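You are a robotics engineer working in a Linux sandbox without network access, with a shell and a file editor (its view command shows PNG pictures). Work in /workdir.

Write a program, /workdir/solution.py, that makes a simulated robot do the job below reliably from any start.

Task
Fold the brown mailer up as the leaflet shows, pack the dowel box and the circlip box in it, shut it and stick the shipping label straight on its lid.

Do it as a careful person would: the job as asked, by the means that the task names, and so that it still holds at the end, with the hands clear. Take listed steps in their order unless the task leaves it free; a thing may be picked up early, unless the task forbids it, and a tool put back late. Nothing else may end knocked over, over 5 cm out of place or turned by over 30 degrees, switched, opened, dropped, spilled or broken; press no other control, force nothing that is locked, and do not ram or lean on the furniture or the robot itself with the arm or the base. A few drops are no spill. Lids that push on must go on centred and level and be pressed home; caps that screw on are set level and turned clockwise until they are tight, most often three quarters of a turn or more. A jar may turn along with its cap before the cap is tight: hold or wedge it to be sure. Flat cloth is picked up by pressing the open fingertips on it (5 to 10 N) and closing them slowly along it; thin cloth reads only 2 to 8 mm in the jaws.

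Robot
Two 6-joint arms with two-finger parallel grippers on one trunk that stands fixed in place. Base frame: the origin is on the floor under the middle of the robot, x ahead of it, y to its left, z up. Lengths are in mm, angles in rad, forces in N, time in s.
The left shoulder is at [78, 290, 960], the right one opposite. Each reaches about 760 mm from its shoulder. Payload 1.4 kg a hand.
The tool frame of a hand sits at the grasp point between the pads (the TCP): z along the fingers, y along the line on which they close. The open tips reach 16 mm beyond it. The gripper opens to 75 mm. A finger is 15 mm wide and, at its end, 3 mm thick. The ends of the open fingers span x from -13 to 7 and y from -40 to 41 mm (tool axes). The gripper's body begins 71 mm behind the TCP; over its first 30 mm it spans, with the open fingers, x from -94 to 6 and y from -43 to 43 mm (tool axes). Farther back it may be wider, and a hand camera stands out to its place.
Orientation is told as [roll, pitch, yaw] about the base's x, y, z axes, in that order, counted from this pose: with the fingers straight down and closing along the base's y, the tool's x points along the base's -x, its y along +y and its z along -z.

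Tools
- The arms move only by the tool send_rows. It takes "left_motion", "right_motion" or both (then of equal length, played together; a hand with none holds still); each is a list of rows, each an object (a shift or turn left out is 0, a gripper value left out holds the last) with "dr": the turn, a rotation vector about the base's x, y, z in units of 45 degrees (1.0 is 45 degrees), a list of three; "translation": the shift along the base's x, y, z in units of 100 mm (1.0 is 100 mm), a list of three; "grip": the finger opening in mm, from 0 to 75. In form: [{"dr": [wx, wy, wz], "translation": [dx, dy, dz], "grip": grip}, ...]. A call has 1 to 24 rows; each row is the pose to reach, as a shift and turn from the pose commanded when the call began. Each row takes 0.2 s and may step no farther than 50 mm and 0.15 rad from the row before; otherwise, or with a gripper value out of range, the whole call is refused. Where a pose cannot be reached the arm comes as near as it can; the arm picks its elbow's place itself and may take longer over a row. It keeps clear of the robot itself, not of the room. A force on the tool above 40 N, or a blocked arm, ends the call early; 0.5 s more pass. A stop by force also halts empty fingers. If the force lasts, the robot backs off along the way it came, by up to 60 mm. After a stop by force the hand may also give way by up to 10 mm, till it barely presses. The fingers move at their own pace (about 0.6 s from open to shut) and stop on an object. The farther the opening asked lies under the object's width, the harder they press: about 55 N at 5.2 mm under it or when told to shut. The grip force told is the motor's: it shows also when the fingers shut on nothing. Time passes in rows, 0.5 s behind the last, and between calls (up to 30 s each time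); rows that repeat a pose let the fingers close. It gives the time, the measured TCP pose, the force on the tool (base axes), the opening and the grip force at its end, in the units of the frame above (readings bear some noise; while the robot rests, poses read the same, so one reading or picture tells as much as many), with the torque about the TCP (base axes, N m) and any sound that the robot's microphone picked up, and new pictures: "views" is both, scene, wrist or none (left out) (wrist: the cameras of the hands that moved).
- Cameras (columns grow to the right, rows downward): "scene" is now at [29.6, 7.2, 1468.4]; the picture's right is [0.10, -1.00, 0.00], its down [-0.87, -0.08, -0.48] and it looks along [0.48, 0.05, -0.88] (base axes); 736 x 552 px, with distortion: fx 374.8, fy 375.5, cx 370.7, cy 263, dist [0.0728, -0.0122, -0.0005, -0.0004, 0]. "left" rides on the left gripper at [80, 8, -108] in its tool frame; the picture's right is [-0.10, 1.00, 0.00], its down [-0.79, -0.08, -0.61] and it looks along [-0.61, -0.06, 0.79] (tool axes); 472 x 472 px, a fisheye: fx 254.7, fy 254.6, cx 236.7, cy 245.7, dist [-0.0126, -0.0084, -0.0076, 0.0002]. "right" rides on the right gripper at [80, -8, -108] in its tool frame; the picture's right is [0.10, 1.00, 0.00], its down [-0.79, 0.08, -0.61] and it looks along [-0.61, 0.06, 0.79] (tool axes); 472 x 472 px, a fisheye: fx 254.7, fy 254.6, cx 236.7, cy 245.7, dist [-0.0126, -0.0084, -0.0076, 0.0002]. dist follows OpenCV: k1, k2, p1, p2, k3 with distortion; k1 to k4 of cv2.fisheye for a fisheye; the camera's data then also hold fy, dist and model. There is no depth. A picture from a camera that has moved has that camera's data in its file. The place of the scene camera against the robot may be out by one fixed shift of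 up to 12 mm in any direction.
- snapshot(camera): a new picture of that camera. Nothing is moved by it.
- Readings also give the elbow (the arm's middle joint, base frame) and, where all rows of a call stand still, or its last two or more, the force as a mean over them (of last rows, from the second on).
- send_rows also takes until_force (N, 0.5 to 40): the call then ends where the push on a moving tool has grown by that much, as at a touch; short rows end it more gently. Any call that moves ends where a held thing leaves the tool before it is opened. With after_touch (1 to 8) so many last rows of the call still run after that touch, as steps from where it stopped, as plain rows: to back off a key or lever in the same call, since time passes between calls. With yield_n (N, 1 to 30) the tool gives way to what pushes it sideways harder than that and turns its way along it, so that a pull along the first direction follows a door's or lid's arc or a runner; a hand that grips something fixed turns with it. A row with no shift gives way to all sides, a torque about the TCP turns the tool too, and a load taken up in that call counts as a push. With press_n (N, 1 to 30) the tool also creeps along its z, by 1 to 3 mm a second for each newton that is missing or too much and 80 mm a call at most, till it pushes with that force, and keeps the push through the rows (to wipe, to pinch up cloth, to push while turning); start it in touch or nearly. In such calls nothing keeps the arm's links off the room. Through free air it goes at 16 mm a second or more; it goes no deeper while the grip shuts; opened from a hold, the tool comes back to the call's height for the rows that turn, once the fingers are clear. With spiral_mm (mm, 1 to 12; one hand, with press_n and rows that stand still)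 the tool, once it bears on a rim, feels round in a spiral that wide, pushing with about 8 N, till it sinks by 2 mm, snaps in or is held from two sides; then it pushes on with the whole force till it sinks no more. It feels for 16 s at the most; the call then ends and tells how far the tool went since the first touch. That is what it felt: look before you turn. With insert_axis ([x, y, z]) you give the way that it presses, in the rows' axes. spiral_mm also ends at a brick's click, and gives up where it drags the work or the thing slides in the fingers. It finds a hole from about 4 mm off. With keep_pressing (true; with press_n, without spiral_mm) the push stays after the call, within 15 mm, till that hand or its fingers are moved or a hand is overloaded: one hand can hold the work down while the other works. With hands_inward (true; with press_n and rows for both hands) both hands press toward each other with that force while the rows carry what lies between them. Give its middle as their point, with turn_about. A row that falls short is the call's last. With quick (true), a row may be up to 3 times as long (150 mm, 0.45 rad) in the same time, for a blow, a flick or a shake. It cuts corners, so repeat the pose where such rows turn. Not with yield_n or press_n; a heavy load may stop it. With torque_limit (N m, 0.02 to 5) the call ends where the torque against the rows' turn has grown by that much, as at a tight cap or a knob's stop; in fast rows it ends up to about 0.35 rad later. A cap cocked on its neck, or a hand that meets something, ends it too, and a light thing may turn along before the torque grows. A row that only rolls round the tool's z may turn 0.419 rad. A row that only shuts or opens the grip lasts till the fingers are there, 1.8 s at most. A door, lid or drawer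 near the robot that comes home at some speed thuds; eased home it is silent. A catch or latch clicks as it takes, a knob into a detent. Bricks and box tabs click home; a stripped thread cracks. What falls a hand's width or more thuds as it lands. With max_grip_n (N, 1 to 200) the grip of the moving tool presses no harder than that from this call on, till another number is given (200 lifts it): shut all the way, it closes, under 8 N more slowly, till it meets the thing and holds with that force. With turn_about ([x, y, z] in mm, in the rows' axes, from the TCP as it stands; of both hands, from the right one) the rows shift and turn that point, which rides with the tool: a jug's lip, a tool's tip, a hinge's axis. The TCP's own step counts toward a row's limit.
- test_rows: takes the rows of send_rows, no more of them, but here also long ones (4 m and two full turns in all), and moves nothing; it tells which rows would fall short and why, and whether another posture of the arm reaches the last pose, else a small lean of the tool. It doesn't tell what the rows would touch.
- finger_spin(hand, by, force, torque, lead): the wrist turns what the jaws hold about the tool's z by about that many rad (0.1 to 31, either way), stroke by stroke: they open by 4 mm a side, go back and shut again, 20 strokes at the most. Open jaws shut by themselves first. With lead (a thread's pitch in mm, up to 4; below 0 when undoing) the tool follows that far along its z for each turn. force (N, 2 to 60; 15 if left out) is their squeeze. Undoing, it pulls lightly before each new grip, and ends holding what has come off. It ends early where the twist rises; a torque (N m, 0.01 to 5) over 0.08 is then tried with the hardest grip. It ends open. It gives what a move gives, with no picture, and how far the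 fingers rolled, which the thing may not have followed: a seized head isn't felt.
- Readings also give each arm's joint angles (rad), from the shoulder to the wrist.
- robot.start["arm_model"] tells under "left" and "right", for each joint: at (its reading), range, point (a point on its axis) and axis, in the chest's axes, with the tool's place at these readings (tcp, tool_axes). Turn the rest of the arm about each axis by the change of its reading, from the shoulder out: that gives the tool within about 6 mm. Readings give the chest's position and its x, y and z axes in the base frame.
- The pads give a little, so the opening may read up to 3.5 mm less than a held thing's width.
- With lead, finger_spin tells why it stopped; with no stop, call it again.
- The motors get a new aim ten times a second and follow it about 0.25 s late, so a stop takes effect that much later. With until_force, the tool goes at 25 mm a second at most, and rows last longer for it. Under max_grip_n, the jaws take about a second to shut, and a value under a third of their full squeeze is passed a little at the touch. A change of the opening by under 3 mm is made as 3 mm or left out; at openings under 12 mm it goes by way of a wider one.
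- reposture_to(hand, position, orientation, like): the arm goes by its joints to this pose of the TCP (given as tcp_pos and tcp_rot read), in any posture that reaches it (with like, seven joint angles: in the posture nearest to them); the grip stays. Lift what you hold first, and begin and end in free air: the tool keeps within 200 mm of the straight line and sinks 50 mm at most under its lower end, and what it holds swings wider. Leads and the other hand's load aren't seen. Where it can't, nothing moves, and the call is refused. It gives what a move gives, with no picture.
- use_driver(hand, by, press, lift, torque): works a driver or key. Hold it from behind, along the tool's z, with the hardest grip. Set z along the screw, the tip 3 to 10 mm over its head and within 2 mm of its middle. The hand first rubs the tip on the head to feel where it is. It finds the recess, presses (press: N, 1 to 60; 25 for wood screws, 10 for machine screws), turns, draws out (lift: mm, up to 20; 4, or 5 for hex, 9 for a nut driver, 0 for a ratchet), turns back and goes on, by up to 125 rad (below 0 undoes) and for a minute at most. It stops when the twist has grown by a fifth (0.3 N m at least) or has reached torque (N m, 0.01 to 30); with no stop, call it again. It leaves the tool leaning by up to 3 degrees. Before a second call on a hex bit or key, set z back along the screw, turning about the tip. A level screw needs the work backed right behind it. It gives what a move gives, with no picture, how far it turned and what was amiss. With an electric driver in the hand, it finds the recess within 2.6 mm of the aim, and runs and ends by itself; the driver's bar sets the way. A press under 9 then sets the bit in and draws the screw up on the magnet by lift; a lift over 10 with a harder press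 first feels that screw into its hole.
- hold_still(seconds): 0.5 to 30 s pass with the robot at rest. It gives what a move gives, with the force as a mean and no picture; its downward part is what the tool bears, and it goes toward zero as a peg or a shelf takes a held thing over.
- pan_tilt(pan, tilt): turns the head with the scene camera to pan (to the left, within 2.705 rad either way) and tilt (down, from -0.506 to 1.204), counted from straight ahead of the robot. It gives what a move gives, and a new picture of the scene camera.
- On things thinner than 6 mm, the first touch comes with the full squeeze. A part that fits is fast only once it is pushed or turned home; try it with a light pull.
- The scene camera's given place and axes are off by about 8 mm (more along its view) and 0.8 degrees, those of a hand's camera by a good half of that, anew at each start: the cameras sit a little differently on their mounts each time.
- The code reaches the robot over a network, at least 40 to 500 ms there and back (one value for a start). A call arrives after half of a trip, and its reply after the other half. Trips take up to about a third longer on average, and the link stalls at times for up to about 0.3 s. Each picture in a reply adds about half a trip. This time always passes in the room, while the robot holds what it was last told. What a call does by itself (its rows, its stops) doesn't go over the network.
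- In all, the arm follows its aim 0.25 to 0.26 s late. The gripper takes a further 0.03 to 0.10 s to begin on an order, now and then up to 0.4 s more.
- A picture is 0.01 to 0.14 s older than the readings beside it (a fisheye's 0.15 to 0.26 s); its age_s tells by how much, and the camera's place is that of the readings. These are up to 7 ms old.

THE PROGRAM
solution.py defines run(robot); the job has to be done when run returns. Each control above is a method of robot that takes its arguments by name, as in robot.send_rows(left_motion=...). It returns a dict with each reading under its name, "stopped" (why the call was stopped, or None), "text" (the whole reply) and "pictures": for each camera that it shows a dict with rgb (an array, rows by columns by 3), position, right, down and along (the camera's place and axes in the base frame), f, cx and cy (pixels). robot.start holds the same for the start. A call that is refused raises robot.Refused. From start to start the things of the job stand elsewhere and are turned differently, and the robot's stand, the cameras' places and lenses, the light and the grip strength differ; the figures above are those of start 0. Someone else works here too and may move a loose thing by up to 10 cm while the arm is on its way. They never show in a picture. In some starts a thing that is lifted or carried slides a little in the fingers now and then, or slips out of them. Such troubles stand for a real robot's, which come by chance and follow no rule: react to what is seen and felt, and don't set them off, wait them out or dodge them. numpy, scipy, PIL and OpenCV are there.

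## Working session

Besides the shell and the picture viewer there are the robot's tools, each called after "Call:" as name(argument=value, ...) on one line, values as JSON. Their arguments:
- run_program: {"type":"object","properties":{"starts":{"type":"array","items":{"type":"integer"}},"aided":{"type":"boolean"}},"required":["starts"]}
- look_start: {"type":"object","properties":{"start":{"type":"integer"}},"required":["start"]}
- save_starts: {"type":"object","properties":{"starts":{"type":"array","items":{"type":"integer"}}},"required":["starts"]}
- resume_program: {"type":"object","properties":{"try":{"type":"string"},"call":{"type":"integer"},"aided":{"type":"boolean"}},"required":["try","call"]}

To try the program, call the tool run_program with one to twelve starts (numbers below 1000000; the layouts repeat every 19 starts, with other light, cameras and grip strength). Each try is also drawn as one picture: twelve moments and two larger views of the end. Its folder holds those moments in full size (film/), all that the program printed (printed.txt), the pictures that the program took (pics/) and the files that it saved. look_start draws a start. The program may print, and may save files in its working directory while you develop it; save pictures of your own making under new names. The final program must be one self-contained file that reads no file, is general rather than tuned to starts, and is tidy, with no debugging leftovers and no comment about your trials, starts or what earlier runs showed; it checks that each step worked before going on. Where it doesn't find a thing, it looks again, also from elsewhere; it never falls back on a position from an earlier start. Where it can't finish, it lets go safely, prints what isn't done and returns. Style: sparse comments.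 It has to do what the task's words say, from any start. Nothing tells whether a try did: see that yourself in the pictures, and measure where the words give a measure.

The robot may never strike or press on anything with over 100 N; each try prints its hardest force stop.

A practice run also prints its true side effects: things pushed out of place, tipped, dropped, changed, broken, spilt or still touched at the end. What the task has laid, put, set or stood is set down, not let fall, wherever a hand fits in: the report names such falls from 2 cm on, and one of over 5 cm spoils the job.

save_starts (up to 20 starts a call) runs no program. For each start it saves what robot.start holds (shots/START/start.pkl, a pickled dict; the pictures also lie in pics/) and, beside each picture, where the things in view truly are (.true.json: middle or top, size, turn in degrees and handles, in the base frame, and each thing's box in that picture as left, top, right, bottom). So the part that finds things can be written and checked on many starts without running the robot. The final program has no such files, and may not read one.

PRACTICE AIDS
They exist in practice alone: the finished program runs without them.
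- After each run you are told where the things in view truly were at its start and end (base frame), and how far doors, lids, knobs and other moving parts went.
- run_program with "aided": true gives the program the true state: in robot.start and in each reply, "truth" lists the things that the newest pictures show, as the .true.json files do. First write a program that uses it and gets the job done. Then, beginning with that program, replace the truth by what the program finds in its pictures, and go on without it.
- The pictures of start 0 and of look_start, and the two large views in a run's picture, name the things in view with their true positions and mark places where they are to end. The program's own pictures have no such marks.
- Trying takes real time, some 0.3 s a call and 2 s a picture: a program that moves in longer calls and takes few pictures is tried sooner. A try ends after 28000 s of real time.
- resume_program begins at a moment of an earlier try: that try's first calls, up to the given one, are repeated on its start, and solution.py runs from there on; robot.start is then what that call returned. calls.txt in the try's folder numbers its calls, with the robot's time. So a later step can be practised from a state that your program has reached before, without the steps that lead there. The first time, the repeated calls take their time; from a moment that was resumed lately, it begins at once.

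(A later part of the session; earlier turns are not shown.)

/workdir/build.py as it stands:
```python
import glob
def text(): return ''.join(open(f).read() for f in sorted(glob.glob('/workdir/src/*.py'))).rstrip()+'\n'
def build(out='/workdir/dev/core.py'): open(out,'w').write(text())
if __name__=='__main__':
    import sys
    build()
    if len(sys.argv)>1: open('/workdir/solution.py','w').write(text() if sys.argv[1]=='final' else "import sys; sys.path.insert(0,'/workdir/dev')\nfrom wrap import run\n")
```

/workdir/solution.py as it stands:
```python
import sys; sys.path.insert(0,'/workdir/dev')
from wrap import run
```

```bash
cd /workdir && sed -n '/== 6/,/== 8/p' runs/121_start169/log.txt | grep -v "fit card" | cut -c1-190; grep -n "wt=" runs/121_start172/log.txt runs/121_start176/log.txt | grep -v "fit card\|== end" | cut -c1-200
```

```text
166 == 6 one side t=384 real=806
168 first_side/carry L[  7. -84.  42.] lag[ 5. -1.  2.] f[-1. -1.  1.] g2.6 M321,-149,-107 
169 first_side/carry L[  3. -82.  42.] lag[ 8. -1.  3.] f[ 0. -0.  2.] g2.6 M320,-150,-108 
171 first_side/carry/renew_hold L[-52. -55.  42.] lag[-2. -2. -1.] f[-3. -2. 13.] g2.6 M320,-150,-108 
173 first_side/take_lid R[ 62. 109. 103.] lag[ 1. -0. -2.] f[ 0.  2. -1.] g68.5 M320,-150,-108 
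174 first_side/take_lid/pinch R[ 62. 109. 103.] lag[-0. -7.  4.] f[1. 1. 3.] g2.2 M321,-150,-108 bw=73 lid=-11
175 first_side/take_lid R[37. 54. 62.] lag[ 1. -6. -1.] f[-0.  6.  3.] g2.1 M321,-150,-108 z743 t2 bw=93 lid=-30
176 first_side/take_lid/hold/renew_hold R[37. 54. 62.] lag[ 2. -2. -7.] f[0. 2. 8.] g2.1 M321,-150,-108 
177 first_side/take_lid/hand_over/release L[-52. -55.  87.] lag[-1. -2. -3.] f[1. 1. 0.] g27.5 M321,-150,-108 
181 first_side/raise_side/hook L[-222.    8.    0.] lag[ 0.  3. -1.] f[ 1. -0.  5.] g36.3 M320,-150,-108 
182 first_side/raise_side/hook L[-214.    8.   19.] lag[ 4. -0. -3.] f[-5. -1.  0.] g37.0 M320,-150,-107 lwt=7 liw=6
183 first_side/raise_side/hook L[-214.    8.   19.] lag[ 2. -2. -1.] f[-7.  1. -1.] g37.0 M319,-150,-107 
184 first_side/raise_side L[-178.  -10.   30.] lag[-3. -3. -2.] f[-4. -1.  0.] g36.6 M319,-151,-107 low=3 lwt=24 liw=18 lid=-27
185 first_side/raise_side/pinch L[-172.  -10.   38.] lag[ 2. -1.  0.] f[0. 1. 0.] g1.9 M318,-152,-107 low=10 lwt=27 bw=89 lid=-24
186 first_side/raise_side L[-83. -10.  91.] lag[ 3. -2.  5.] f[-3. -0. -0.] g2.1 M317,-152,-107 low=90 lwt=6 liw=-1 bw=92 lid=-28 lbe=90
187 first_side/raise_side L[-195.  -10.  128.] lag[1. 1. 0.] f[0. 1. 0.] g62.1 M317,-151,-107 low=44 lwt=12 liw=6
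189 first_side/latch_side/renew_hold R[37. 54. 62.] lag[ 4. -3. -7.] f[-2.  1.  8.] g2.1 M317,-152,-107 
191 first_side/latch_side/roll_side L[-42. -10.  66.] lag[-9. -1. -2.] f[-2.  0.  3.] g54.7 M316,-152,-107 low=90 lwt=68 liw=26
192 first_side/latch_side/roll_side L[-46.   2.  40.] lag[ 1. -3. 10.] f[-1. -1.  3.] g46.7 M316,-152,-107 liw=42
193 first_side/latch_side/roll_side L[-66.  20.  26.] lag[-1.  0.  7.] f[-1. -2.  2.] g27.0 M316,-152,-107 lwt=72 liw=83
194 !! stopped in row 15 (left hand): the held thing left the tool; the commanded pose is now the measured one
196 !! heard: click, click
196 first_side/latch_side/seat_side L[-87.  22.   7.] lag[-1. -1.  2.] f[-0. -1. 17.] g12.2 M316,-152,-107 lwt=80 liw=100
197 first_side/latch_side/seat_side L[-85.   0.  95.] lag[ 1. -3. -4.] f[ 1.  1. -1.] g26.1 M316,-152,-107 
200 == 7 the other side t=468 real=955
202 second_side/take_front L[-52. -52.  42.] lag[ 1. -0.  3.] f[0. 0. 0.] g34.1 M316,-152,-107 
203 second_side/take_front/pinch L[-52. -52.  42.] lag[ 1. -3.  2.] f[-0. -2.  2.] g2.6 M316,-152,-107 fw=91
204 ond_side/take_front/hold_front/hold/renew_hold L[-52. -52.  42.] lag[-2. -2. -1.] f[-1. -3. 14.] g2.6 M316,-152,-107 
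205 second_side/take_front/hand_over/release R[165.  86. 156.] lag[ 3.  0. -5.] f[-1. -1. -1.] g60.2 M316,-152,-107 
210 second_side/carry L[-178.  -43.   42.] lag[2. 5. 1.] f[ 1. -0.  2.] g2.6 M388,-23,-86 
211 second_side/carry L[-180.  -48.   42.] lag[0. 6. 1.] f[1. 1. 2.] g2.6 M387,-18,-85 z743 t1 
213 second_side/carry/renew_hold L[-52. -52.  42.] lag[-4. -2. -1.] f[-3. -3. 15.] g2.6 M387,-18,-86 
215 second_side/raise_side/hook R[222.   8.   0.] lag[ 0.  0. -2.] f[ 0. -1.  7.] g36.0 M387,-18,-86 
216 second_side/raise_side/hook R[214.   8.  19.] lag[-4.  1. -2.] f[ 4. -3. -0.] g36.5 M387,-19,-86 riw=4 rwt=4 row=4
217 second_side/raise_side/hook R[214.   8.  19.] lag[-1. -2. -1.] f[ 7.  2. -1.] g36.6 M387,-19,-86 row=1
218 second_side/raise_side R[178. -10.  30.] lag[-3. -1. -1.] f[ 2. -0.  0.] g36.2 M387,-19,-86 riw=12 rwt=16 row=14
219 second_side/raise_side/pinch R[172. -10.  38.] lag[-6. -0.  2.] f[-2. -1.  0.] g2.1 M387,-19,-86 riw=16 rwt=21 row=17
220 second_side/raise_side R[ 83. -10.  91.] lag[-1. -1. -0.] f[ 3.  1. -2.] g2.1 M387,-19,-87 riw=-0 rwt=6 rbe=90 row=90
221 second_side/raise_side R[195. -10. 128.] lag[1. 0. 0.] f[-1. -1. -1.] g62.1 M387,-19,-87 riw=5
223 second_side/latch_side/renew_hold L[-52. -52.  42.] lag[-3. -1. -1.] f[-1. -2. 14.] g2.6 M387,-19,-87 
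225 second_side/latch_side/roll_side R[ 42. -10.  66.] lag[ 8. -3. -3.] f[1. 0. 2.] g54.6 M387,-20,-87 riw=13 rwt=79
226 second_side/latch_side/roll_side R[46.  2. 40.] lag[-2. -1.  6.] f[-1. -1.  2.] g46.6 M387,-20,-87 rwt=98
227 second_side/latch_side/roll_side R[66. 20. 26.] lag[-2. -1.  4.] f[-0. -2.  2.] g29.3 M387,-19,-87 riw=51
228 !! stopped in row 8 (right hand): the held thing left the tool; the commanded pose is now the measured one
229 !! heard: click, click
230 second_side/latch_side/seat_side R[87. 22.  7.] lag[-5. -5. -1.] f[-3. -0. 17.] g12.5 M394,-16,-86 riw=93 rwt=87 rfe=90
231 second_side/latch_side/seat_side R[85.  0. 95.] lag[ 3. -2. -4.] f[-2.  1. -1.] g25.8 M394,-16,-86 
234 == 8 packing t=549 real=1137
runs/121_start172/log.txt:110:180 first_side/raise_side/hook R[214.   8.  19.] lag[-1.  2. -3.] f[5. 0. 0.] g37.0 M396,-65,-85 riw=6 rwt=6
runs/121_start172/log.txt:112:182 first_side/raise_side R[178. -10.  30.] lag[4. 0. 0.] f[4. 1. 2.] g36.6 M396,-65,-85 riw=19 rwt=23 row=5
runs/121_start172/log.txt:114:184 first_side/raise_side R[ 83. -10.  91.] lag[ 3.  1. -2.] f[ 4.  0. -1.] g1.9 M395,-65,-86 riw=0 rwt=6 row=90 rbe=90
runs/121_start172/log.txt:118:189 first_side/latch_side/roll_side R[ 42. -10.  66.] lag[ 9. -2. -2.] f[2. 0. 2.] g55.1 M395,-65,-86 riw=23 rwt=68 row=90
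runs/121_start172/log.txt:119:190 first_side/latch_side/roll_side R[46.  2. 40.] lag[ 0. -3.  4.] f[ 1. -1.  4.] g47.4 M395,-65,-86 riw=46 rwt=72
runs/121_start172/log.txt:120:191 first_side/latch_side/roll_side R[66. 20. 26.] lag[ 2. -1.  3.] f[ 1. -1.  1.] g28.9 M395,-65,-85 riw=61 rwt=92
runs/121_start172/log.txt:123:194 first_side/latch_side/seat_side R[87. 22.  7.] lag[1. 2. 3.] f[-0.  0. 18.] g12.6 M397,-64,-85 riw=101 rwt=80
runs/121_start172/log.txt:138:214 second_side/raise_side/hook L[-214.    8.   19.] lag[ 5.  2. -1.] f[-4.  3. -1.] g36.6 M381,-105,-91 liw=4 lwt=5 low=4
runs/121_start172/log.txt:140:216 second_side/raise_side L[-178.  -10.   30.] lag[ 1. -1.  0.] f[-2. -1. -0.] g36.3 M381,-105,-91 liw=11 lwt=12 low=17
runs/121_start172/log.txt:141:217 second_side/raise_side/pinch L[-172.  -10.   38.] lag[9. 0. 4.] f[ 3.  1. -0.] g2.2 M381,-105,-91 liw=16 lwt=16 low=21
runs/121_start172/log.txt:142:218 second_side/raise_side L[-83. -10.  91.] lag[-0.  0. -3.] f[-4.  1. -2.] g1.9 M380,-104,-91 liw=1 lwt=4 low=90
runs/121_start172/log.txt:146:223 second_side/latch_side/roll_side L[-42. -10.  66.] lag[-10.  -1.  -5.] f[-2. -0.  2.] g54.8 M380,-104,-90 liw=14 lwt=80
runs/121_start172/log.txt:147:224 second_side/latch_side/roll_side L[-46.   2.  40.] lag[ 3. -2.  5.] f[-2. -3.  2.] g47.4 M380,-104,-90 lwt=98
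runs/121_start172/log.txt:150:228 second_side/latch_side/seat_side L[-87.  22.   7.] lag[3. 0. 2.] f[-0. -0. 18.] g11.8 M385,-106,-91 liw=108 lwt=69
runs/121_start172/log.txt:152:230 second_side/latch_side/seat_side L[-87.  22.   7.] lag[ 0. -3. -0.] f[ 1. -0. 17.] g11.5 M384,-105,-90 liw=99 lwt=82
runs/121_start176/log.txt:118:185 first_side/raise_side/hook L[-214.    8.   19.] lag[-3.  1. -4.] f[-7. -0.  0.] g37.0 M414,91,-96 liw=5 lwt=5
runs/121_start176/log.txt:120:187 first_side/raise_side L[-178.  -10.   30.] lag[-8.  1. -1.] f[-4. -1.  2.] g36.6 M415,91,-96 liw=22 lwt=29
runs/121_start176/log.txt:121:188 first_side/raise_side/pinch L[-172.  -10.   38.] lag[-3.  2. -1.] f[ 0. -1.  0.] g2.0 M415,90,-96 liw=18 lwt=25 low=12
runs/121_start176/log.txt:122:189 first_side/raise_side L[-83. -10.  91.] lag[-5.  1.  1.] f[-4. -0. -1.] g2.0 M414,90,-95 liw=-2 lwt=9 low=90 lbe=90
runs/121_start176/log.txt:126:194 first_side/latch_side/roll_side L[-42. -10.  66.] lag[-10.  -0.  -3.] f[-2.  0.  2.] g54.8 M414,91,-96 liw=26 lwt=68 low=90
runs/121_start176/log.txt:127:195 first_side/latch_side/roll_side L[-46.   2.  40.] lag[ 1. -2.  3.] f[ 0. -1.  3.] g46.9 M414,91,-96 liw=46 lwt=73
runs/121_start176/log.txt:128:196 first_side/latch_side/roll_side L[-66.  20.  26.] lag[0. 0. 3.] f[-1. -2.  2.] g29.4 M414,91,-96 liw=54 lwt=97
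runs/121_start176/log.txt:130:199 first_side/latch_side/seat_side L[-87.  22.   7.] lag[-2.  2.  3.] f[-1. -1. 20.] g12.9 M418,92,-97 liw=108 lwt=70
runs/121_start176/log.txt:133:204 first_side/latch_side/seat_side L[-87.  22.   7.] lag[-4. -5. -1.] f[ 1. -3. 22.] g12.5 M416,93,-96 liw=86 lwt=95
runs/121_start176/log.txt:148:224 second_side/raise_side/hook R[214.   8.  19.] lag[-1.  2. -3.] f[ 6. -0. -0.] g36.6 M411,-7,-93 riw=4 rwt=4 row=3
runs/121_start176/log.txt:150:226 second_side/raise_side R[178. -10.  30.] lag[1. 0. 0.] f[2. 0. 0.] g36.3 M412,-7,-93 riw=12 rwt=17 row=13
runs/121_start176/log.txt:151:227 second_side/raise_side/pinch R[172. -10.  38.] lag[-2.  2.  2.] f[-1.  0. -0.] g2.0 M412,-7,-93 riw=15 rwt=23 row=16
runs/121_start176/log.txt:152:228 second_side/raise_side R[ 83. -10.  91.] lag[1. 1. 1.] f[4. 1. 0.] g2.0 M412,-8,-93 riw=-1 rwt=7 row=90
runs/121_start176/log.txt:156:233 second_side/latch_side/roll_side R[ 42. -10.  66.] lag[11. -2. -4.] f[ 3. -2.  2.] g54.5 M412,-8,-93 riw=14 rwt=80
runs/121_start176/log.txt:157:234 second_side/latch_side/roll_side R[46.  2. 40.] lag[-2. -4.  5.] f[-0. -2.  2.] g47.5 M412,-8,-93 rwt=98
runs/121_start176/log.txt:159:237 second_side/latch_side/seat_side R[87. 22.  7.] lag[-1.  5. 16.] f[ 3. -6. 22.] g14.2 M418,-6,-91 rfe=93 riw=102 rwt=71 rbe=93
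runs/121_start176/log.txt:162:242 second_side/latch_side/seat_side R[87. 22.  7.] lag[ 4. -6. -1.] f[ 1. -3. 22.] g12.9 M419,-9,-94 rfe=90 riw=86 rwt=94 rbe=90
```

```bash
cd /workdir && python build.py final && wc -l solution.py && awk 'length>120' solution.py | head && grep -n "open(\|truth\|import\|pickle\|imwrite" solution.py | head -30 && grep -n "#" solution.py | head -60
```

```text
2239 solution.py
8:import re
9:from contextlib import suppress
10:from copy import copy
11:from functools import cache
12:from itertools import chain, permutations, product
14:import cv2
15:import numpy as np
16:from scipy.ndimage import map_coordinates
17:from scipy.optimize import least_squares, lsq_linear
18:from scipy.spatial import cKDTree
19:from scipy.spatial.transform import Rotation
35:# ---------------------------------------------------------------- geometry
172:# ---------------------------------------------------------------- the arms
177:STIFFNESS = vec(80, 80, 80, 12, 10, 10)           # N m / rad, of the joints' control
178:FLEX = vec(1.0, 1.0, 1.5, 13, 13, 13) * 1e-3      # rad / N m, unseen by the motors
193:# Errors of an arm: shift of its base, joint offsets, shift and turn of its camera.
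305:# ---------------------------------------------------------------- the mailer
368:# ---------------------------------------------------------------- pictures
631:# ---------------------------------------------------------------- calibration
708:# ---------------------------------------------------------------- motion
710:TIP = vec(7, 0, 16)        # the corner of the shut fingertips on the camera's side
900:# ---------------------------------------------------------------- paths in the mailer's frame
966:# Front and back wall. The floor is tipped up by its front edge, the front wall is
967:# pinched and the floor let down again, which breaks the front crease.
1060:# Side walls. The inner wall is hooked, pinched and pulled up, then rolled over the ears by one
1061:# finger, squeezed against the outer wall and slid down till its tabs click.
1118:# The lid. Its lean counts from upright, toward the front. A flipped hand has its camera on top.
1204:# The boxes and the label.
1207:TUCK_ROOM = 8                 # the boxes are pushed back so far, to leave the tuck flap its way down
1210:LAID = vec(19, 4, 1.5)        # where a label that will lie right is seen while its near end is still held up
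1246:# ---------------------------------------------------------------- planning
1375:        jamming = max(18 - clear[0], 0)        # card that touches the leaflet's foot sticks under it
1510:# ---------------------------------------------------------------- the job
1531:    # ---- moving in the mailer's frame
1629:    # ---- looking
1711:    # ---- the boxes
1804:    # ---- folding
1937:                    for higher in (12, 24):        # pinched near its edge, the wall is still bent at the knee
2050:    # ---- the lid
2143:    # ---- the label
```

```bash
cd /workdir && cat src/i_job.py
```

```text
# ---------------------------------------------------------------- the job

ONE_LAYER, TWO_LAYERS = (1.0, 3.9), (3.3, 8.0)
SHUT, *AJAR = ({'lid': lid, 'tuck': tuck} for lid, tuck in ((90, 88), (72, 90), (60, 75), (60, 10)))
HEAD_TILT = 1.08


def expect(condition, trouble):
    if not condition:
        raise Unfinished(trouble)


class Job:
    """The steps of the job. `first` is the hand that begins the folding."""

    def __init__(self, robot):
        self.body = Body(robot)
        self.sight = Sight(list(self.body.arms.values()))
        self.mailer = self.room = self.label = self.first = self.label_grasp = None
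        self.boxes, self.pinches, self.exits = {}, {}, {}

    # ---- moving in the mailer's frame

    def placed(self, side, ways):
        return [way.placed(self.mailer.frame, side) for way in ways]

    def move(self, side, ways, wait=0):
        self.body.move({side: self.placed(side, ways)}, wait)

    def travel(self, side, way, height=110):
        self.body.travel({side: way.placed(self.mailer.frame, side)}, TABLE + height)

    def lag(self, side, way):
        return self.body.lag(side, *self.placed(side, [way])) @ self.mailer.frame[:3, :3] * (side, 1, 1)

    def rest(self, side):
        self.travel(side, REST)

    def pinch(self, side, ways, layers=ONE_LAYER):
        self.move(side, ways, wait=3)
        return layers[0] < self.body.gap(side) < layers[1]

    def press(self, side, way, height=100):
        self.travel(side, way.but(12 * UP, force=TCP), height)
        self.body.holds[side] = self.body.press(side, way.placed(self.mailer.frame, side))
        self.exits[side] = [way.but(force=TCP, pace=20), way.but(28 * UP, force=TCP, pace=20)]

    def hold(self, side, way, leave):
        """The hand, which has pinched the card, takes over the holding."""
        self.pinches[side], self.exits[side] = way, leave
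        self.renew_hold(side)

    def renew_hold(self, side):
        self.body.holds[side], = self.placed(side, [self.pinches[side]])
        self.body.move({side: [self.body.holds[side]]}, wait=1)

    def release(self, side):
        if self.body.holds.pop(side, None):
            self.move(side, self.exits.pop(side))

    def hold_front(self, side, angle):
        self.hold(side, by_front_wall(angle).but(force=-13 * UP, pace=8), leave_front(angle))

    def take_front(self, side, angle):
        for _ in range(3):
            way = by_front_wall(angle)
            self.travel(side, way.but(45 * UP, grip=34))
            self.move(side, [way])
            if self.pinch(side, [way.but(grip=0)]):
                self.hold_front(side, angle)
                return self.hand_over(side)
            self.move(side, [way.but(grip=34), way.but(45 * UP)])
            self.rest(side)
            self.look()
        raise Unfinished('the front wall could not be gripped')

    def take_lid(self, side, lean, force):
        for _ in range(3):
            far, near = reach_for_lid(self.mailer.folds['back'], self.mailer.folds['lid'])
            self.travel(side, far)
            self.move(side, [near])
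            if self.pinch(side, [near.but(grip=30), near.but(grip=0)]):
                way = LID_GRIP.hold(lean, force)
                if -side in self.body.holds:
                    self.move(side, [way.but(force=(0, -6, -4))], wait=2)
                for push in (0, 2, 4):
                    self.hold(side, way.but(force=way.force - (0, push, 0)), LID_GRIP.leave(lean))
                    if self.lag(side, way)[1] < 5:
                        break
                self.fold({'back': 91, 'lid': lean - 1})
                return self.hand_over(side)
            self.move(side, [near, far])
            self.look({'back': 10, 'lid': 15})
        raise Unfinished('the lid could not be gripped')

    def hand_over(self, side):
        if -side in self.body.holds:
            self.release(-side)
            self.rest(-side)
        self.look()

    def carry(self, stage, angle):
        """The hand on the front wall slides the mailer to a place that suits the stage."""
        side, = self.body.holds
        goal = self.room.best_place(stage)
        way = by_front_wall(angle).but(force=-1.5 * UP, pace=12)
        for _ in range(2):
            if self.room.suits(self.mailer.place, goal, stage):
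                return
            self.rest(-side)
            places = np.linspace(self.mailer.place, self.mailer.place + offset(self.mailer.place, goal), 6)
            path = pushing([way.placed(planar(place), side) for place in places], 1.5)
            self.body.move({side: path}, wait=1)
            self.body.holds[side] = path[-1].but(self.body.lag(side, path[-1]) * (-1, -1, 0))
            self.body.move({side: [self.body.holds[side]]}, wait=1)
            self.mailer = Mailer(goal, self.mailer.folds)
            self.look(reach=20)
            self.renew_hold(side)

    # ---- looking

    def view(self, side=None):
        arm = self.body.arms.get(side)
        return self.sight.view(self.body.call('snapshot', camera=arm.name if arm else 'scene'), arm)

    def fold(self, folds):
        self.mailer = self.mailer.changed(folds)

    def look(self, doubts=(), reach=10, choices=()):
        """Brings the mailer's place up to date, and the folds that are in doubt or may be any of the choices."""
        view = self.view()
        mailer = self.mailer.changed(choices[0] if choices else ())
        mailer, share = fit_shape([view], mailer, doubts, reach)
        if choices:
            mailer = max((mailer.changed(folds) for folds in choices), key=lambda shape: likeness(view, shape))
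            mailer, share = fit_shape([view], mailer, {**dict.fromkeys(choices[0], 6), **dict(doubts)}, 6)
        if share < 0.5:
            mailer, _ = search(view, mailer, range(-30, 31, 3), 130)
            mailer, share = fit_shape([view], mailer, doubts, reach)
        expect(share > 0.3, 'the mailer is not seen as it should be')
        self.mailer = mailer
        return view

    def park(self, sides=SIDES, height=200):
        self.body.travel({side: PARKED.placed(FACING, side) for side in sides}, TABLE + height)

    def other_views(self):
        """With the hands away and the head turned, and then by the hands' cameras."""
        self.park()
        for pan in (0, -0.35, 0.35):
            self.body.call('pan_tilt', pan=pan, tilt=HEAD_TILT)
            view = self.view()
            self.body.call('pan_tilt', pan=0, tilt=HEAD_TILT)
            yield view
        for side in SIDES:
            self.body.travel({side: SCOUTING.placed(FACING, side)}, TABLE + 180)
            self.body.dwell(0.5)
            view = self.view(side)
            self.park([side])
            yield view

    def find(self, name, finder, view):
        found = next(filter(None, map(finder, chain([view], self.other_views()))), None)
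        expect(found, f'the {name} was not found')
        return found

    def find_box(self, name, view):
        return self.find(name, lambda seen: find_box(seen, *BOXES[name][:2]), view)

    def find_label(self, view):
        start = self.label or Block((500, 0, 0), LABEL_SIZE, shift(0, 0, FEEDER_TOP), 'paper')
        return self.find('label', lambda seen: find_label(seen, start, 110 if self.label else 540), view)

    def calibrate(self, looks, views=()):
        views = list(views)
        for way in looks:
            self.body.travel({side: way.placed(FACING, side) for side in SIDES}, TABLE + 100)
            self.body.dwell(0.5)
            views += [self.view(side) for side in SIDES]
        self.mailer = self.sight.learn(views, self.mailer)

    def survey(self):
        self.park()
        self.body.call('pan_tilt', pan=0, tilt=HEAD_TILT)
        view = self.view()
        self.mailer = self.find('mailer', find_blank, view)
        self.calibrate(LOOKS, [view])
        expect(min(map(self.sight.count, self.body.arms.values())) >= 2, 'the hands\' cameras did not see the mailer')
        self.label = self.find_label(view)
        self.room = Room(self.body.arms, find_table(view, self.mailer.place), self.find('leaflet', find_leaflet, view),
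                         self.label)
        self.boxes = {name: self.find_box(name, view) for name in BOXES}
        self.label_grasp = self.room.label_grasp(self.label)

        def cost(side):
            stages = (front_stage(side), back_stage(side), side_stage(-side, True))
            turn = offset(self.mailer.place, stages[0].usual)[2]
            return sum(self.room.cost(self.room.best_place(stage), stage) for stage in stages) + abs(turn) / 45

        self.first = min(SIDES, key=cost)

    # ---- the boxes

    def others(self, name, mailers=()):
        """What stands in the way of a hand at that box, with the open mailer in those frames."""
        return ([box for other, box in self.boxes.items() if other != name]
                + [Block((0, y, 0), size, T) for T in mailers for y, size in STANDING_SIZES])

    def pick_box(self, name, box, grasp):
        """Tells whether the box came up in the hand."""
        body = self.body
        body.travel({RIGHT: grasp.but((-12, 0, 75), grip=75, pace=30).placed(box.frame)})
        body.dwell(0.5)
        view = self.view(RIGHT)
        seen, value = search(view, box, range(-10, 11, 5), 20, 2)
        seen, share = fit_shape([view], seen, reach=6)
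        if value < 0.5 or share < 0.35:
            return False
        way = grasp.but(grip=box.size[1] + 22).placed(seen.frame)
        body.move({RIGHT: [way.but(22 * UP, pace=25), way]}, wait=1)
        body.move({RIGHT: [way.but(-body.lag(RIGHT, way) * 0.7, grip=0)]}, wait=4)
        if self.holds_box(name):
            body.move({RIGHT: [way.but(40 * UP, grip=None, pace=15)]})
        else:
            self.room.missed.append(way.pose)
        if not self.holds_box(name):
            body.move({RIGHT: [way.but(20 * UP, grip=75), way.but(75 * UP, grip=75, pace=25)]})
        return self.holds_box(name)

    def holds_box(self, name):
        return abs(self.body.gap(RIGHT) + 1 - BOXES[name][0][1]) < 4

    def put_box(self, name, grasp, T, height, opening, push=0):
        """Lowers the held box from that height into that frame, takes it so far ahead and sets it down."""
        body, (size, colour, _) = self.body, BOXES[name]
        above = grasp.placed(T).but(height * UP, pace=25)
        body.travel({RIGHT: above}, above.point[2])
        for _ in range(3):
            body.move({RIGHT: [above]}, wait=1)
            if not self.holds_box(name):
                return None
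            held = Block((0, 0, 0), size, body.pose(RIGHT) @ inverse(grasp.pose), colour)
            held, share = fit_shape([self.view(RIGHT)], held, reach=10)
            way = grasp.placed(T @ shift(-held.place[0] * np.interp(share, (0.4, 0.7), (0, 1)), 0, 0))
            way = way.but(-body.lag(RIGHT, above) * (0.7, 0.7, 0))
            down = [way.but(height * UP), way.but(14 * UP, pace=14)]
            way = way.but(-push * T[:3, 0])
            body.move({RIGHT: down + [way.but(11 * UP, pace=3), way.but(force=-2 * UP, pace=4)]}, wait=1)
            if body.lag(RIGHT, way)[2] < 24:
                body.move({RIGHT: [way.but(grip=size[1] + opening)]}, wait=2)
                return body.move({RIGHT: [way.but(20 * UP), way.but(height * UP, pace=20)]})
        raise Unfinished(f'the {name} could not be set down')

    def stage_box(self, name, swept, mailer):
        """Tells whether the box could be laid clear of those points, to be gripped beside the mailer in that frame."""
        body, room = self.body, self.room
        for _ in range(6):
            box = self.boxes[name] = self.find_box(name, self.view())
            later = self.others(name, [mailer])
            if box.distance(swept).min() > 22 and room.best_grasp(box, later)[0] < 8:
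                return True
            now = self.others(name, [self.mailer.frame] if self.mailer.folds['back'] > 45 else [])
            cost, box, grasp = room.best_grasp(box, now, (PACKING_PITCH, -5, 12))
            if cost > 10 and room.is_far(box):
                above, *ways = room.pull(box)
                crowding = room.parking(box, box_grasp(box.size), later, swept)[0]
                if crowding > 20 or room.reach_cost(ways, now) > room.reach_cost(ways, []) + 6:
                    return False
                body.travel({RIGHT: above})
                body.move({RIGHT: ways})
            else:
                crowding, spot = room.parking(box, grasp, later + now[len(self.boxes) - 1:], swept)
                if cost > 25 or crowding > 45 or abs(offset(spot.place, box.place)).max() < 10:
                    return False
                if self.pick_box(name, box, grasp):
                    self.put_box(name, grasp, spot.frame, 40, 20)
            self.park([RIGHT], 110)
        self.boxes[name] = self.find_box(name, self.view())
        return False

    def clear_table(self):
        """Moves the boxes that lie where the mailer or a hand will pass, or else plans around them."""
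        room, first = self.room, self.first
        stages = [front_stage(first), back_stage(first), ear_stage(), side_stage(-first, True),
                  side_stage(first, False), self.label_grasp[-1]]
        places = [room.best_place(stage) for stage in stages]
        dragged = room.route(self.mailer.place, places[0])
        swept = room.swept(stages + [Stage([])] * len(dragged), places + dragged)
        self.park()
        names = sorted(BOXES, key=lambda name: self.boxes[name].place[0])
        left = [name for name in names if not self.stage_box(name, swept, planar(places[-1]))]
        if left:
            room.avoid([self.boxes[name] for name in left])

    # ---- folding

    def drag_blank(self):
        stage = front_stage(self.first)
        goal = self.room.best_place(stage)
        aside = {side: Way((235, 330, 130), hand(50, -20), grip=0, pace=45).placed(FACING, side) for side in SIDES}
        self.body.travel(aside)
        self.look(reach=14)
        for _ in range(12):
            before = self.mailer.place
            if self.room.suits(before, goal, stage):
                break
            end = self.room.route(before, goal)[0]
            paths = self.room.drag_stroke(before, end)
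            self.body.travel({side: path[0].but(12 * UP, force=TCP, pace=30) for side, path in paths.items()},
                             TABLE + 50)
            self.body.move({side: [path[0].but(-2 * UP, force=TCP, pace=5), path[0].but(force=-6 * UP, pace=8), *path,
                                   path[-1].but(force=-UP), path[-1].but(25 * UP, force=TCP)]
                            for side, path in paths.items()})
            self.body.travel(aside, TABLE + 60)
            self.mailer = Mailer(end)
            self.look(reach=20)
            near = (abs(offset(self.mailer.place, goal)) < (20, 20, 7)).all()
            if near and (abs(offset(before, self.mailer.place)) < (3, 3, 1)).all():
                break
        else:
< truncated lines 321-414 >
...f fold_ears(self):
        self.carry(ear_stage(), 88)
        for side in (-self.first, self.first):
            if side in self.body.holds:
                self.take_front(-side, 88)
            for ear in EARS:
                self.fold_ear(side, ear)

    def raise_side(self, side):
        for _ in range(4):
            if self.hook(side, SIDE_HOOK):
                self.move(side, CURL, wait=1)
                if self.pinch(side, [PINCH_SIDE]):
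                    self.move(side, RAISE_SIDE, wait=1)
                    for higher in (12, 24):        # pinched near its edge, the wall is still bent at the knee
                        if self.lag(side, RAISE_SIDE[-1])[0] > 8:
                            self.move(side, [RAISE_SIDE[-1].but(higher * UP)], wait=1)
                    self.move(side, LEAVE_SIDE + BEHIND_SIDE[:1])
                    self.fold(side_folds(side, 44, 8, 5))
                    self.look({'back': 5, 'lid': 5})
                    return
            self.rest(side)
            self.look()
        raise Unfinished('a side wall could not be lifted')

    def roll_side(self, side):
        """Tells whether the inner wall went down inside. One that has sprung out again is bent already."""
        bent = self.mailer.folds['inner', side] > 30
        self.move(side, BEHIND_SIDE + (ROLL_AGAIN if bent else ROLL_OVER), wait=1)
        for path in (ROLL_DOWN[:2], ROLL_DOWN[2:]):
            self.move(side, [way.but(force=-3 * bent * OUT) for way in path], wait=1)
            if self.lag(side, path[-1])[::2].max() > 13:
                self.move(side, [ROLL_OVER[-1].but(35 * UP, force=TCP, pace=20)])
                return False
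        return True

    def seat_side(self, side):
        """Tells whether the tabs clicked."""
        clicks, held = self.body.clicks, np.sign(self.pinches[-side].point[1])
        squeeze, jammed = SQUEEZE_SIDE + seating(), False
        again = [rocking(8 * held), seating(3 * held), rocking(8 * held), squeeze]
        for path in [SWING_SIDE + seating(), seating(), *again * 3]:
            with suppress(Stopped):
                self.move(side, squeeze if jammed else path)
            high = self.lag(side, path[-1])[2]
            if self.body.clicks > clicks or high > 30 or self.body.gap(side) > 18:
                break
            jammed = high > 10 and not jammed
        self.move(side, OFF_SIDE)
        return self.body.clicks > clicks

    def latch_side(self, side):
        locked = {**side_folds(side), **ear_folds(90, [side])}
        states = [locked] + [side_folds(side, 50, top, inner) for top, inner in ((10, 10), (35, 40), (48, 65))]
        for tried in range(4):
            self.renew_hold(-side)
            if tried:
                self.look({'back': 5, 'lid': 5}, choices=states)
            stands = self.mailer.folds['outer', side] > 75
            self.travel(side, OFF_SIDE[-1] if stands else BEHIND_SIDE[0], 95)
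            if stands:
                self.move(side, OFF_SIDE[2:3])
            clicked = (stands or self.roll_side(side)) and self.seat_side(side)
            self.rest(side)
            self.fold({'back': 91, 'lid': -27})
            self.look({'back': 5, 'lid': 5}, choices=states)
            if clicked and self.mailer.folds['outer', side] > 75:
                return self.fold({**locked, 'front': 89, 'back': 91, 'lid': -27})
        raise Unfinished('an inner wall did not lock')

    def first_side(self):
        side = -self.first
        self.carry(side_stage(side, True), 88)
        self.take_lid(-side, -25, 12)
        self.raise_side(side)
        self.latch_side(side)

    def second_side(self):
        side = self.first
        self.take_front(-side, 93)
        self.carry(side_stage(side, False), 93)
        self.raise_side(side)
        self.latch_side(side)

    def slide(self, stage):
        side = -self.first
        if side not in self.body.holds:
            self.take_front(side, 93)
        self.carry(stage, 93)
        self.release(side)
        self.park()
        self.look({'lid': 8})

    def fetch_box(self, name):
        """Brings the box to where it can be gripped; if the mailer hinders that, it is slid aside meanwhile."""
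        T = self.mailer.frame
        if not self.stage_box(name, apply(T, FLOOR_CORNERS), T):
            self.slide(aside_stage(-self.first))
            for other in sorted(self.boxes, key=lambda other: self.boxes[other].place[1]):
                self.stage_box(other, apply(T, FLOOR_CORNERS), T)
            self.slide(self.label_grasp[-1])

    def pack_box(self, name):
        _, colour, place = BOXES[name]
        for _ in range(5):
            self.fetch_box(name)
            cost, box, grasp = self.room.best_grasp(self.boxes[name], self.others(name, [self.mailer.frame]))
            if cost < 30 and self.pick_box(name, box, grasp):
                self.look({'lid': 8})
                T = self.mailer.frame
                if apply(inverse(T), box.frame[:3, 3])[0] > 160:
                    beside = grasp.placed(T @ planar((220, 5, place[2]), 40))
                    self.body.travel({RIGHT: beside}, beside.point[2])
                self.put_box(name, grasp, T @ planar(place, CARD), 86, 7, TUCK_ROOM)
            self.park([RIGHT], 110)
            view = self.look({'lid': 8})
            if colour_inside(view, self.mailer, colour) > 250:
                return self.boxes.pop(name)
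        raise Unfinished(f'the {name} is not in the mailer')

    def pack(self):
        self.room.avoid([])
        self.slide(self.label_grasp[-1])
        while self.boxes:
            self.pack_box(min(self.boxes, key=lambda name: self.room.best_grasp(
                self.boxes[name], self.others(name, [self.mailer.frame]))[0]))

    # ---- the lid

    def fold_wing(self, side):
        grip, (near, sweep) = WING_GRIPS[side], WINGS[side]
        for _ in range(3):
            self.travel(side, near[0], 130)
            self.move(side, near[1:])
            self.move(side, sweep)
            if self.pinch(side, [grip.way(0, grip=0, pace=6)], TWO_LAYERS):
                self.hold(side, grip.hold(0, 18 if grip.flip > 0 else 12), grip.leave(0))
                self.fold({('wing', side): 172})
                return
            self.move(side, grip.leave(0))
            self.look()
        raise Unfinished('a wing of the lid could not be folded')

    def fold_wings(self):
        self.take_lid(LEFT, 0, 18)
        self.fold_wing(RIGHT)
        self.release(LEFT)
        self.move(LEFT, [Way((200, 20, 190), hand(yaw, 0)) for yaw in (60, 0, -40)])
        self.look()
        self.fold_wing(LEFT)
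        self.release(RIGHT)
        self.fold({('wing', RIGHT): 104})
        self.look()

    def push_tuck(self, ways):
        """Gives the finger's angle and radius about the crease, which sways with the lid, and the force it needs."""
        def sway():
            return self.lag(LEFT, WING_GRIPS[LEFT].way(0)) * (0, 1.6, 0)

        ways = [way.but(sway()) for way in ways]
        self.body.move({RIGHT: self.placed(RIGHT, ways)}, wait=1, share=0.55)
        lag, force = self.lag(RIGHT, ways[-1]), np.linalg.norm(ways[-1].force)
        _, y, z = ways[-1].point + lag - TUCK_CREASE - sway()
        return np.degrees(np.arctan2(-y, z)), np.hypot(y, z), force - 0.2 * lag @ ways[-1].force / force

    def fold_tuck(self):
        """The soft arm would overshoot the short flap, so each push starts from where the finger has got to."""
        self.move(RIGHT, REACH_TUCK)
        for _ in range(3):
            angle, force, aim = 0, 3, 42
            for _ in range(18):
                angle, radius, force = self.push_tuck([tucking(min(angle + 16, 116), force, radius=aim)])
                aim = np.clip(aim + 0.6 * (38 - radius), 28, 47)
                force = np.clip(min(force, force * radius / 38), 1, np.interp(angle, (30, 80), (7, 5.5)))
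                if angle > 104 or not 20 < radius < 50:
                    break
            if angle > 104 and radius < 50:
                closing = [tucking(119, force, 50, aim), tucking(123, 0.85 * force, 35, aim)]
                angle, radius, _ = self.push_tuck(closing)
                if radius > 20 and self.body.reading(RIGHT, 'force')[2] > 1.8 and self.body.gap(RIGHT) < 42:
                    return
            above = tucking(0).but((0, -radius * sind(angle), 30), pace=20)
            self.move(RIGHT, [above, REACH_TUCK[-1].but(35 * UP), REACH_TUCK[-1]])
        raise Unfinished('the tuck flap could not be folded')

    def lid_height(self, y, force):
        """Presses on the middle line of the lid."""
        self.press(RIGHT, dab(-LABEL_SPOT[0], y, force), 85)
        height = apply(self.body.pose(RIGHT), TIP)[2]
        self.release(RIGHT)
        return height

    def shut_lid(self):
        body = self.body
        self.fold_tuck()
        turning = [WING_GRIPS[LEFT].hold(lean, 10) for lean in HALF_SHUT]
        body.move({RIGHT: self.placed(RIGHT, STEER_HALF), LEFT: self.placed(LEFT, turning)}, wait=1)
        del body.holds[LEFT]
        self.move(LEFT, LEAVE_HALF)
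        self.move(LEFT, [Way((190, 40, 150), hand(yaw, 0, roll), grip=0) for yaw, roll in ((-60, 25), (0, 20), (50, 5))]
                  + REACH_BACK)
        self.fold({'lid': 41, 'tuck': 114, ('wing', LEFT): 103})
        self.look()
        stop = BACKSTOP.but(force=(0, -3, 0))
        body.move({RIGHT: self.placed(RIGHT, STEER_DOWN + TUCK_IN),
                   LEFT: self.placed(LEFT, [stop] * len(STEER_DOWN) + [BACKSTOP] * len(TUCK_IN))}, wait=1)
        expect(self.lag(RIGHT, TUCK_IN[-1])[2] < 20, 'the tuck flap did not go in')
        self.move(RIGHT, PRESS_LID, wait=2)
        expect(self.lag(RIGHT, PRESS_LID[-1])[2] < 14, 'the lid did not go down')
        body.move({RIGHT: self.placed(RIGHT, OFF_LID), LEFT: self.placed(LEFT, LEAVE_BACK)})
        self.travel(RIGHT, REST.but(grip=0))
        self.fold(SHUT)
        self.look()
        back = self.lid_height(30, 8)
        expect(any(self.lid_height(-34, force) < back + 2.5 for force in (10, 15, 20)), 'the lid does not lie flat')
        self.rest(RIGHT)
        view = self.view(RIGHT)
        seen = fit_shape([view], self.mailer, reach=6)[0]
        expect(max((SHUT, *AJAR), key=lambda folds: likeness(view, seen.changed(folds))) is SHUT, 'the lid is not shut')

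    # ---- the label

    def take_label(self):
        body, (heading, slope, *_) = self.body, self.label_grasp
        self.park([LEFT])
        self.label = self.find_label(self.view())
        ways = [way.placed(self.label.frame) for way in taking_label(heading, slope)]
        body.travel({LEFT: ways[0]}, TABLE + 165)
        body.move({LEFT: ways[1:3]}, wait=1)
        body.move({LEFT: ways[3:4]}, wait=3)
        body.move({LEFT: ways[4:]}, wait=1)

    def label_on_lid(self):
        """The label's place in the mailer's frame, if it lies on the lid."""
        views = [self.view(), self.view(RIGHT)]
        label = Block((*LABEL_SPOT[:2], 0), LABEL_SIZE, self.mailer.frame @ shift(0, 0, HEIGHT), 'paper')
        starts = [label] + [search(view, label, range(-30, 31, 5), 30, 2)[0] for view in views]
        label, share = max((fit_shape(views, start, reach=8) for start in starts), key=lambda fit: fit[1])
        return label.place if share > 0.4 and max(likeness(view, label) for view in views) > 120 else None

    def lay_label(self):
        """Lays the held label straight on the lid; gives the frame of the hand's path, if the label is there."""
        heading, _, slope, _ = self.label_grasp
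        self.look()
        self.travel(RIGHT, WATCH)
        T = self.mailer.frame
        lay = laying_label(heading, slope)
        self.body.travel({LEFT: lay[0].placed(T)}, TABLE + 160)
        for last in (False, False, True):
            self.body.move({LEFT: [way.placed(T) for way in lay]}, wait=1)
            place = self.label_on_lid()
            if place is not None and (last or (abs(place - LAID) < (12, 8, 5)).all()):
                return T
            self.body.move({LEFT: [way.placed(T) for way in lay[::-1]]})
            if place is None:
                return None
            T = T @ planar(LAID, 0) @ inverse(planar(place, 0))

    def stick_label(self):
        body, (heading, _, slope, _) = self.body, self.label_grasp
        for _ in range(3):
            self.take_label()
            T = self.lay_label()
            if T is not None:
                break
        else:
            raise Unfinished('the label did not come along')
        self.press(RIGHT, dab(0, 25))
        opened, *away = (way.placed(T) for way in leaving_label(heading, slope))
        body.move({LEFT: [opened]}, wait=3, share=0)
        body.move({LEFT: away}, share=0)
        self.release(RIGHT)
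        self.travel(RIGHT, WATCH)
        self.park([LEFT], 150)
        for x, y in ((0, 0), (-18, -28), (18, -28), (18, 28), (-18, 28)):
            self.press(RIGHT, dab(x, y), 75)
            self.release(RIGHT)
        self.travel(RIGHT, WATCH)
        self.look()
        place = self.label_on_lid()
        self.park()
        expect(place is not None and abs(place[2]) < 10, 'the label is not straight on the lid')

    def let_go(self):
        """Sets down a box that is still held, opens the hands where they are and lifts them away."""
        body = self.body
        body.holds.clear()
        if any(map(self.holds_box, self.boxes)) and body.reading(RIGHT, 'grip_force') > 10:
            body.call('send_rows', right_motion=[{'translation': [0, 0, -row / 10]} for row in range(1, 19)],
                      until_force=8)
            body.aims = {side: arm.read_pose(body.reply) for side, arm in body.arms.items()}
        for side in SIDES:
            T = body.pose(side)
            here = Way(apply(T, TIP), T[:3, :3], grip=min(body.gap(side) + 25, 75), pace=15)
            body.move({side: [here]}, wait=2)
            body.move({side: [here.but(-40 * T[:3, 2]), here.but(60 * UP - 40 * T[:3, 2])]})

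    def steps(self):
        return [('finding the things', self.survey), ('making room', self.clear_table),
                ('bringing the mailer within reach', self.drag_blank), ('the front wall', self.raise_front),
                ('the back wall', self.raise_back), ('the ears', self.fold_ears), ('one side', self.first_side),
                ('the other side', self.second_side), ('packing', self.pack), ('the wings', self.fold_wings),
                ('shutting the lid', self.shut_lid), ('the label', self.stick_label)]


def run(robot):
    job = Job(robot)
    steps = job.steps()
    for done, (_, step) in enumerate(steps):
        try:
            step()
        except (Unfinished, robot.Refused, ValueError) as trouble:
            print(f'Stopped because {trouble}. Not done: ' + ', '.join(name for name, _ in steps[done:]) + '.')
            with suppress(Unfinished, robot.Refused):
                job.let_go()
            return
    print('The mailer is folded, packed, shut and labelled.')
```

```bash
cd /workdir && cp solution.py dev/final_122.py && sed -n 1,34p solution.py
```

```text
"""Folds a die-cut mailer, packs two boxes in it, shuts it and labels it.

Lengths are in mm, forces in N and angles in degrees (joint angles in rad).
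The mailer's frame lies on the table under the middle of its floor, with X to
its right, Y toward its lid and Z up. Hand paths are written for the right hand
in that frame and mirrored for the left one.
"""
import re
from contextlib import suppress
from copy import copy
from functools import cache
from itertools import chain, permutations, product

import cv2
import numpy as np
from scipy.ndimage import map_coordinates
from scipy.optimize import least_squares, lsq_linear
from scipy.spatial import cKDTree
from scipy.spatial.transform import Rotation

TABLE = 740.0
RIGHT, LEFT = 1, -1
SIDES = (RIGHT, LEFT)
UP = np.array([0, 0, 1.0])


class Unfinished(Exception):
    """A step that could not be completed."""


class Stopped(Unfinished):
    """A hand met more force than the robot allows, also when it went slowly."""
```

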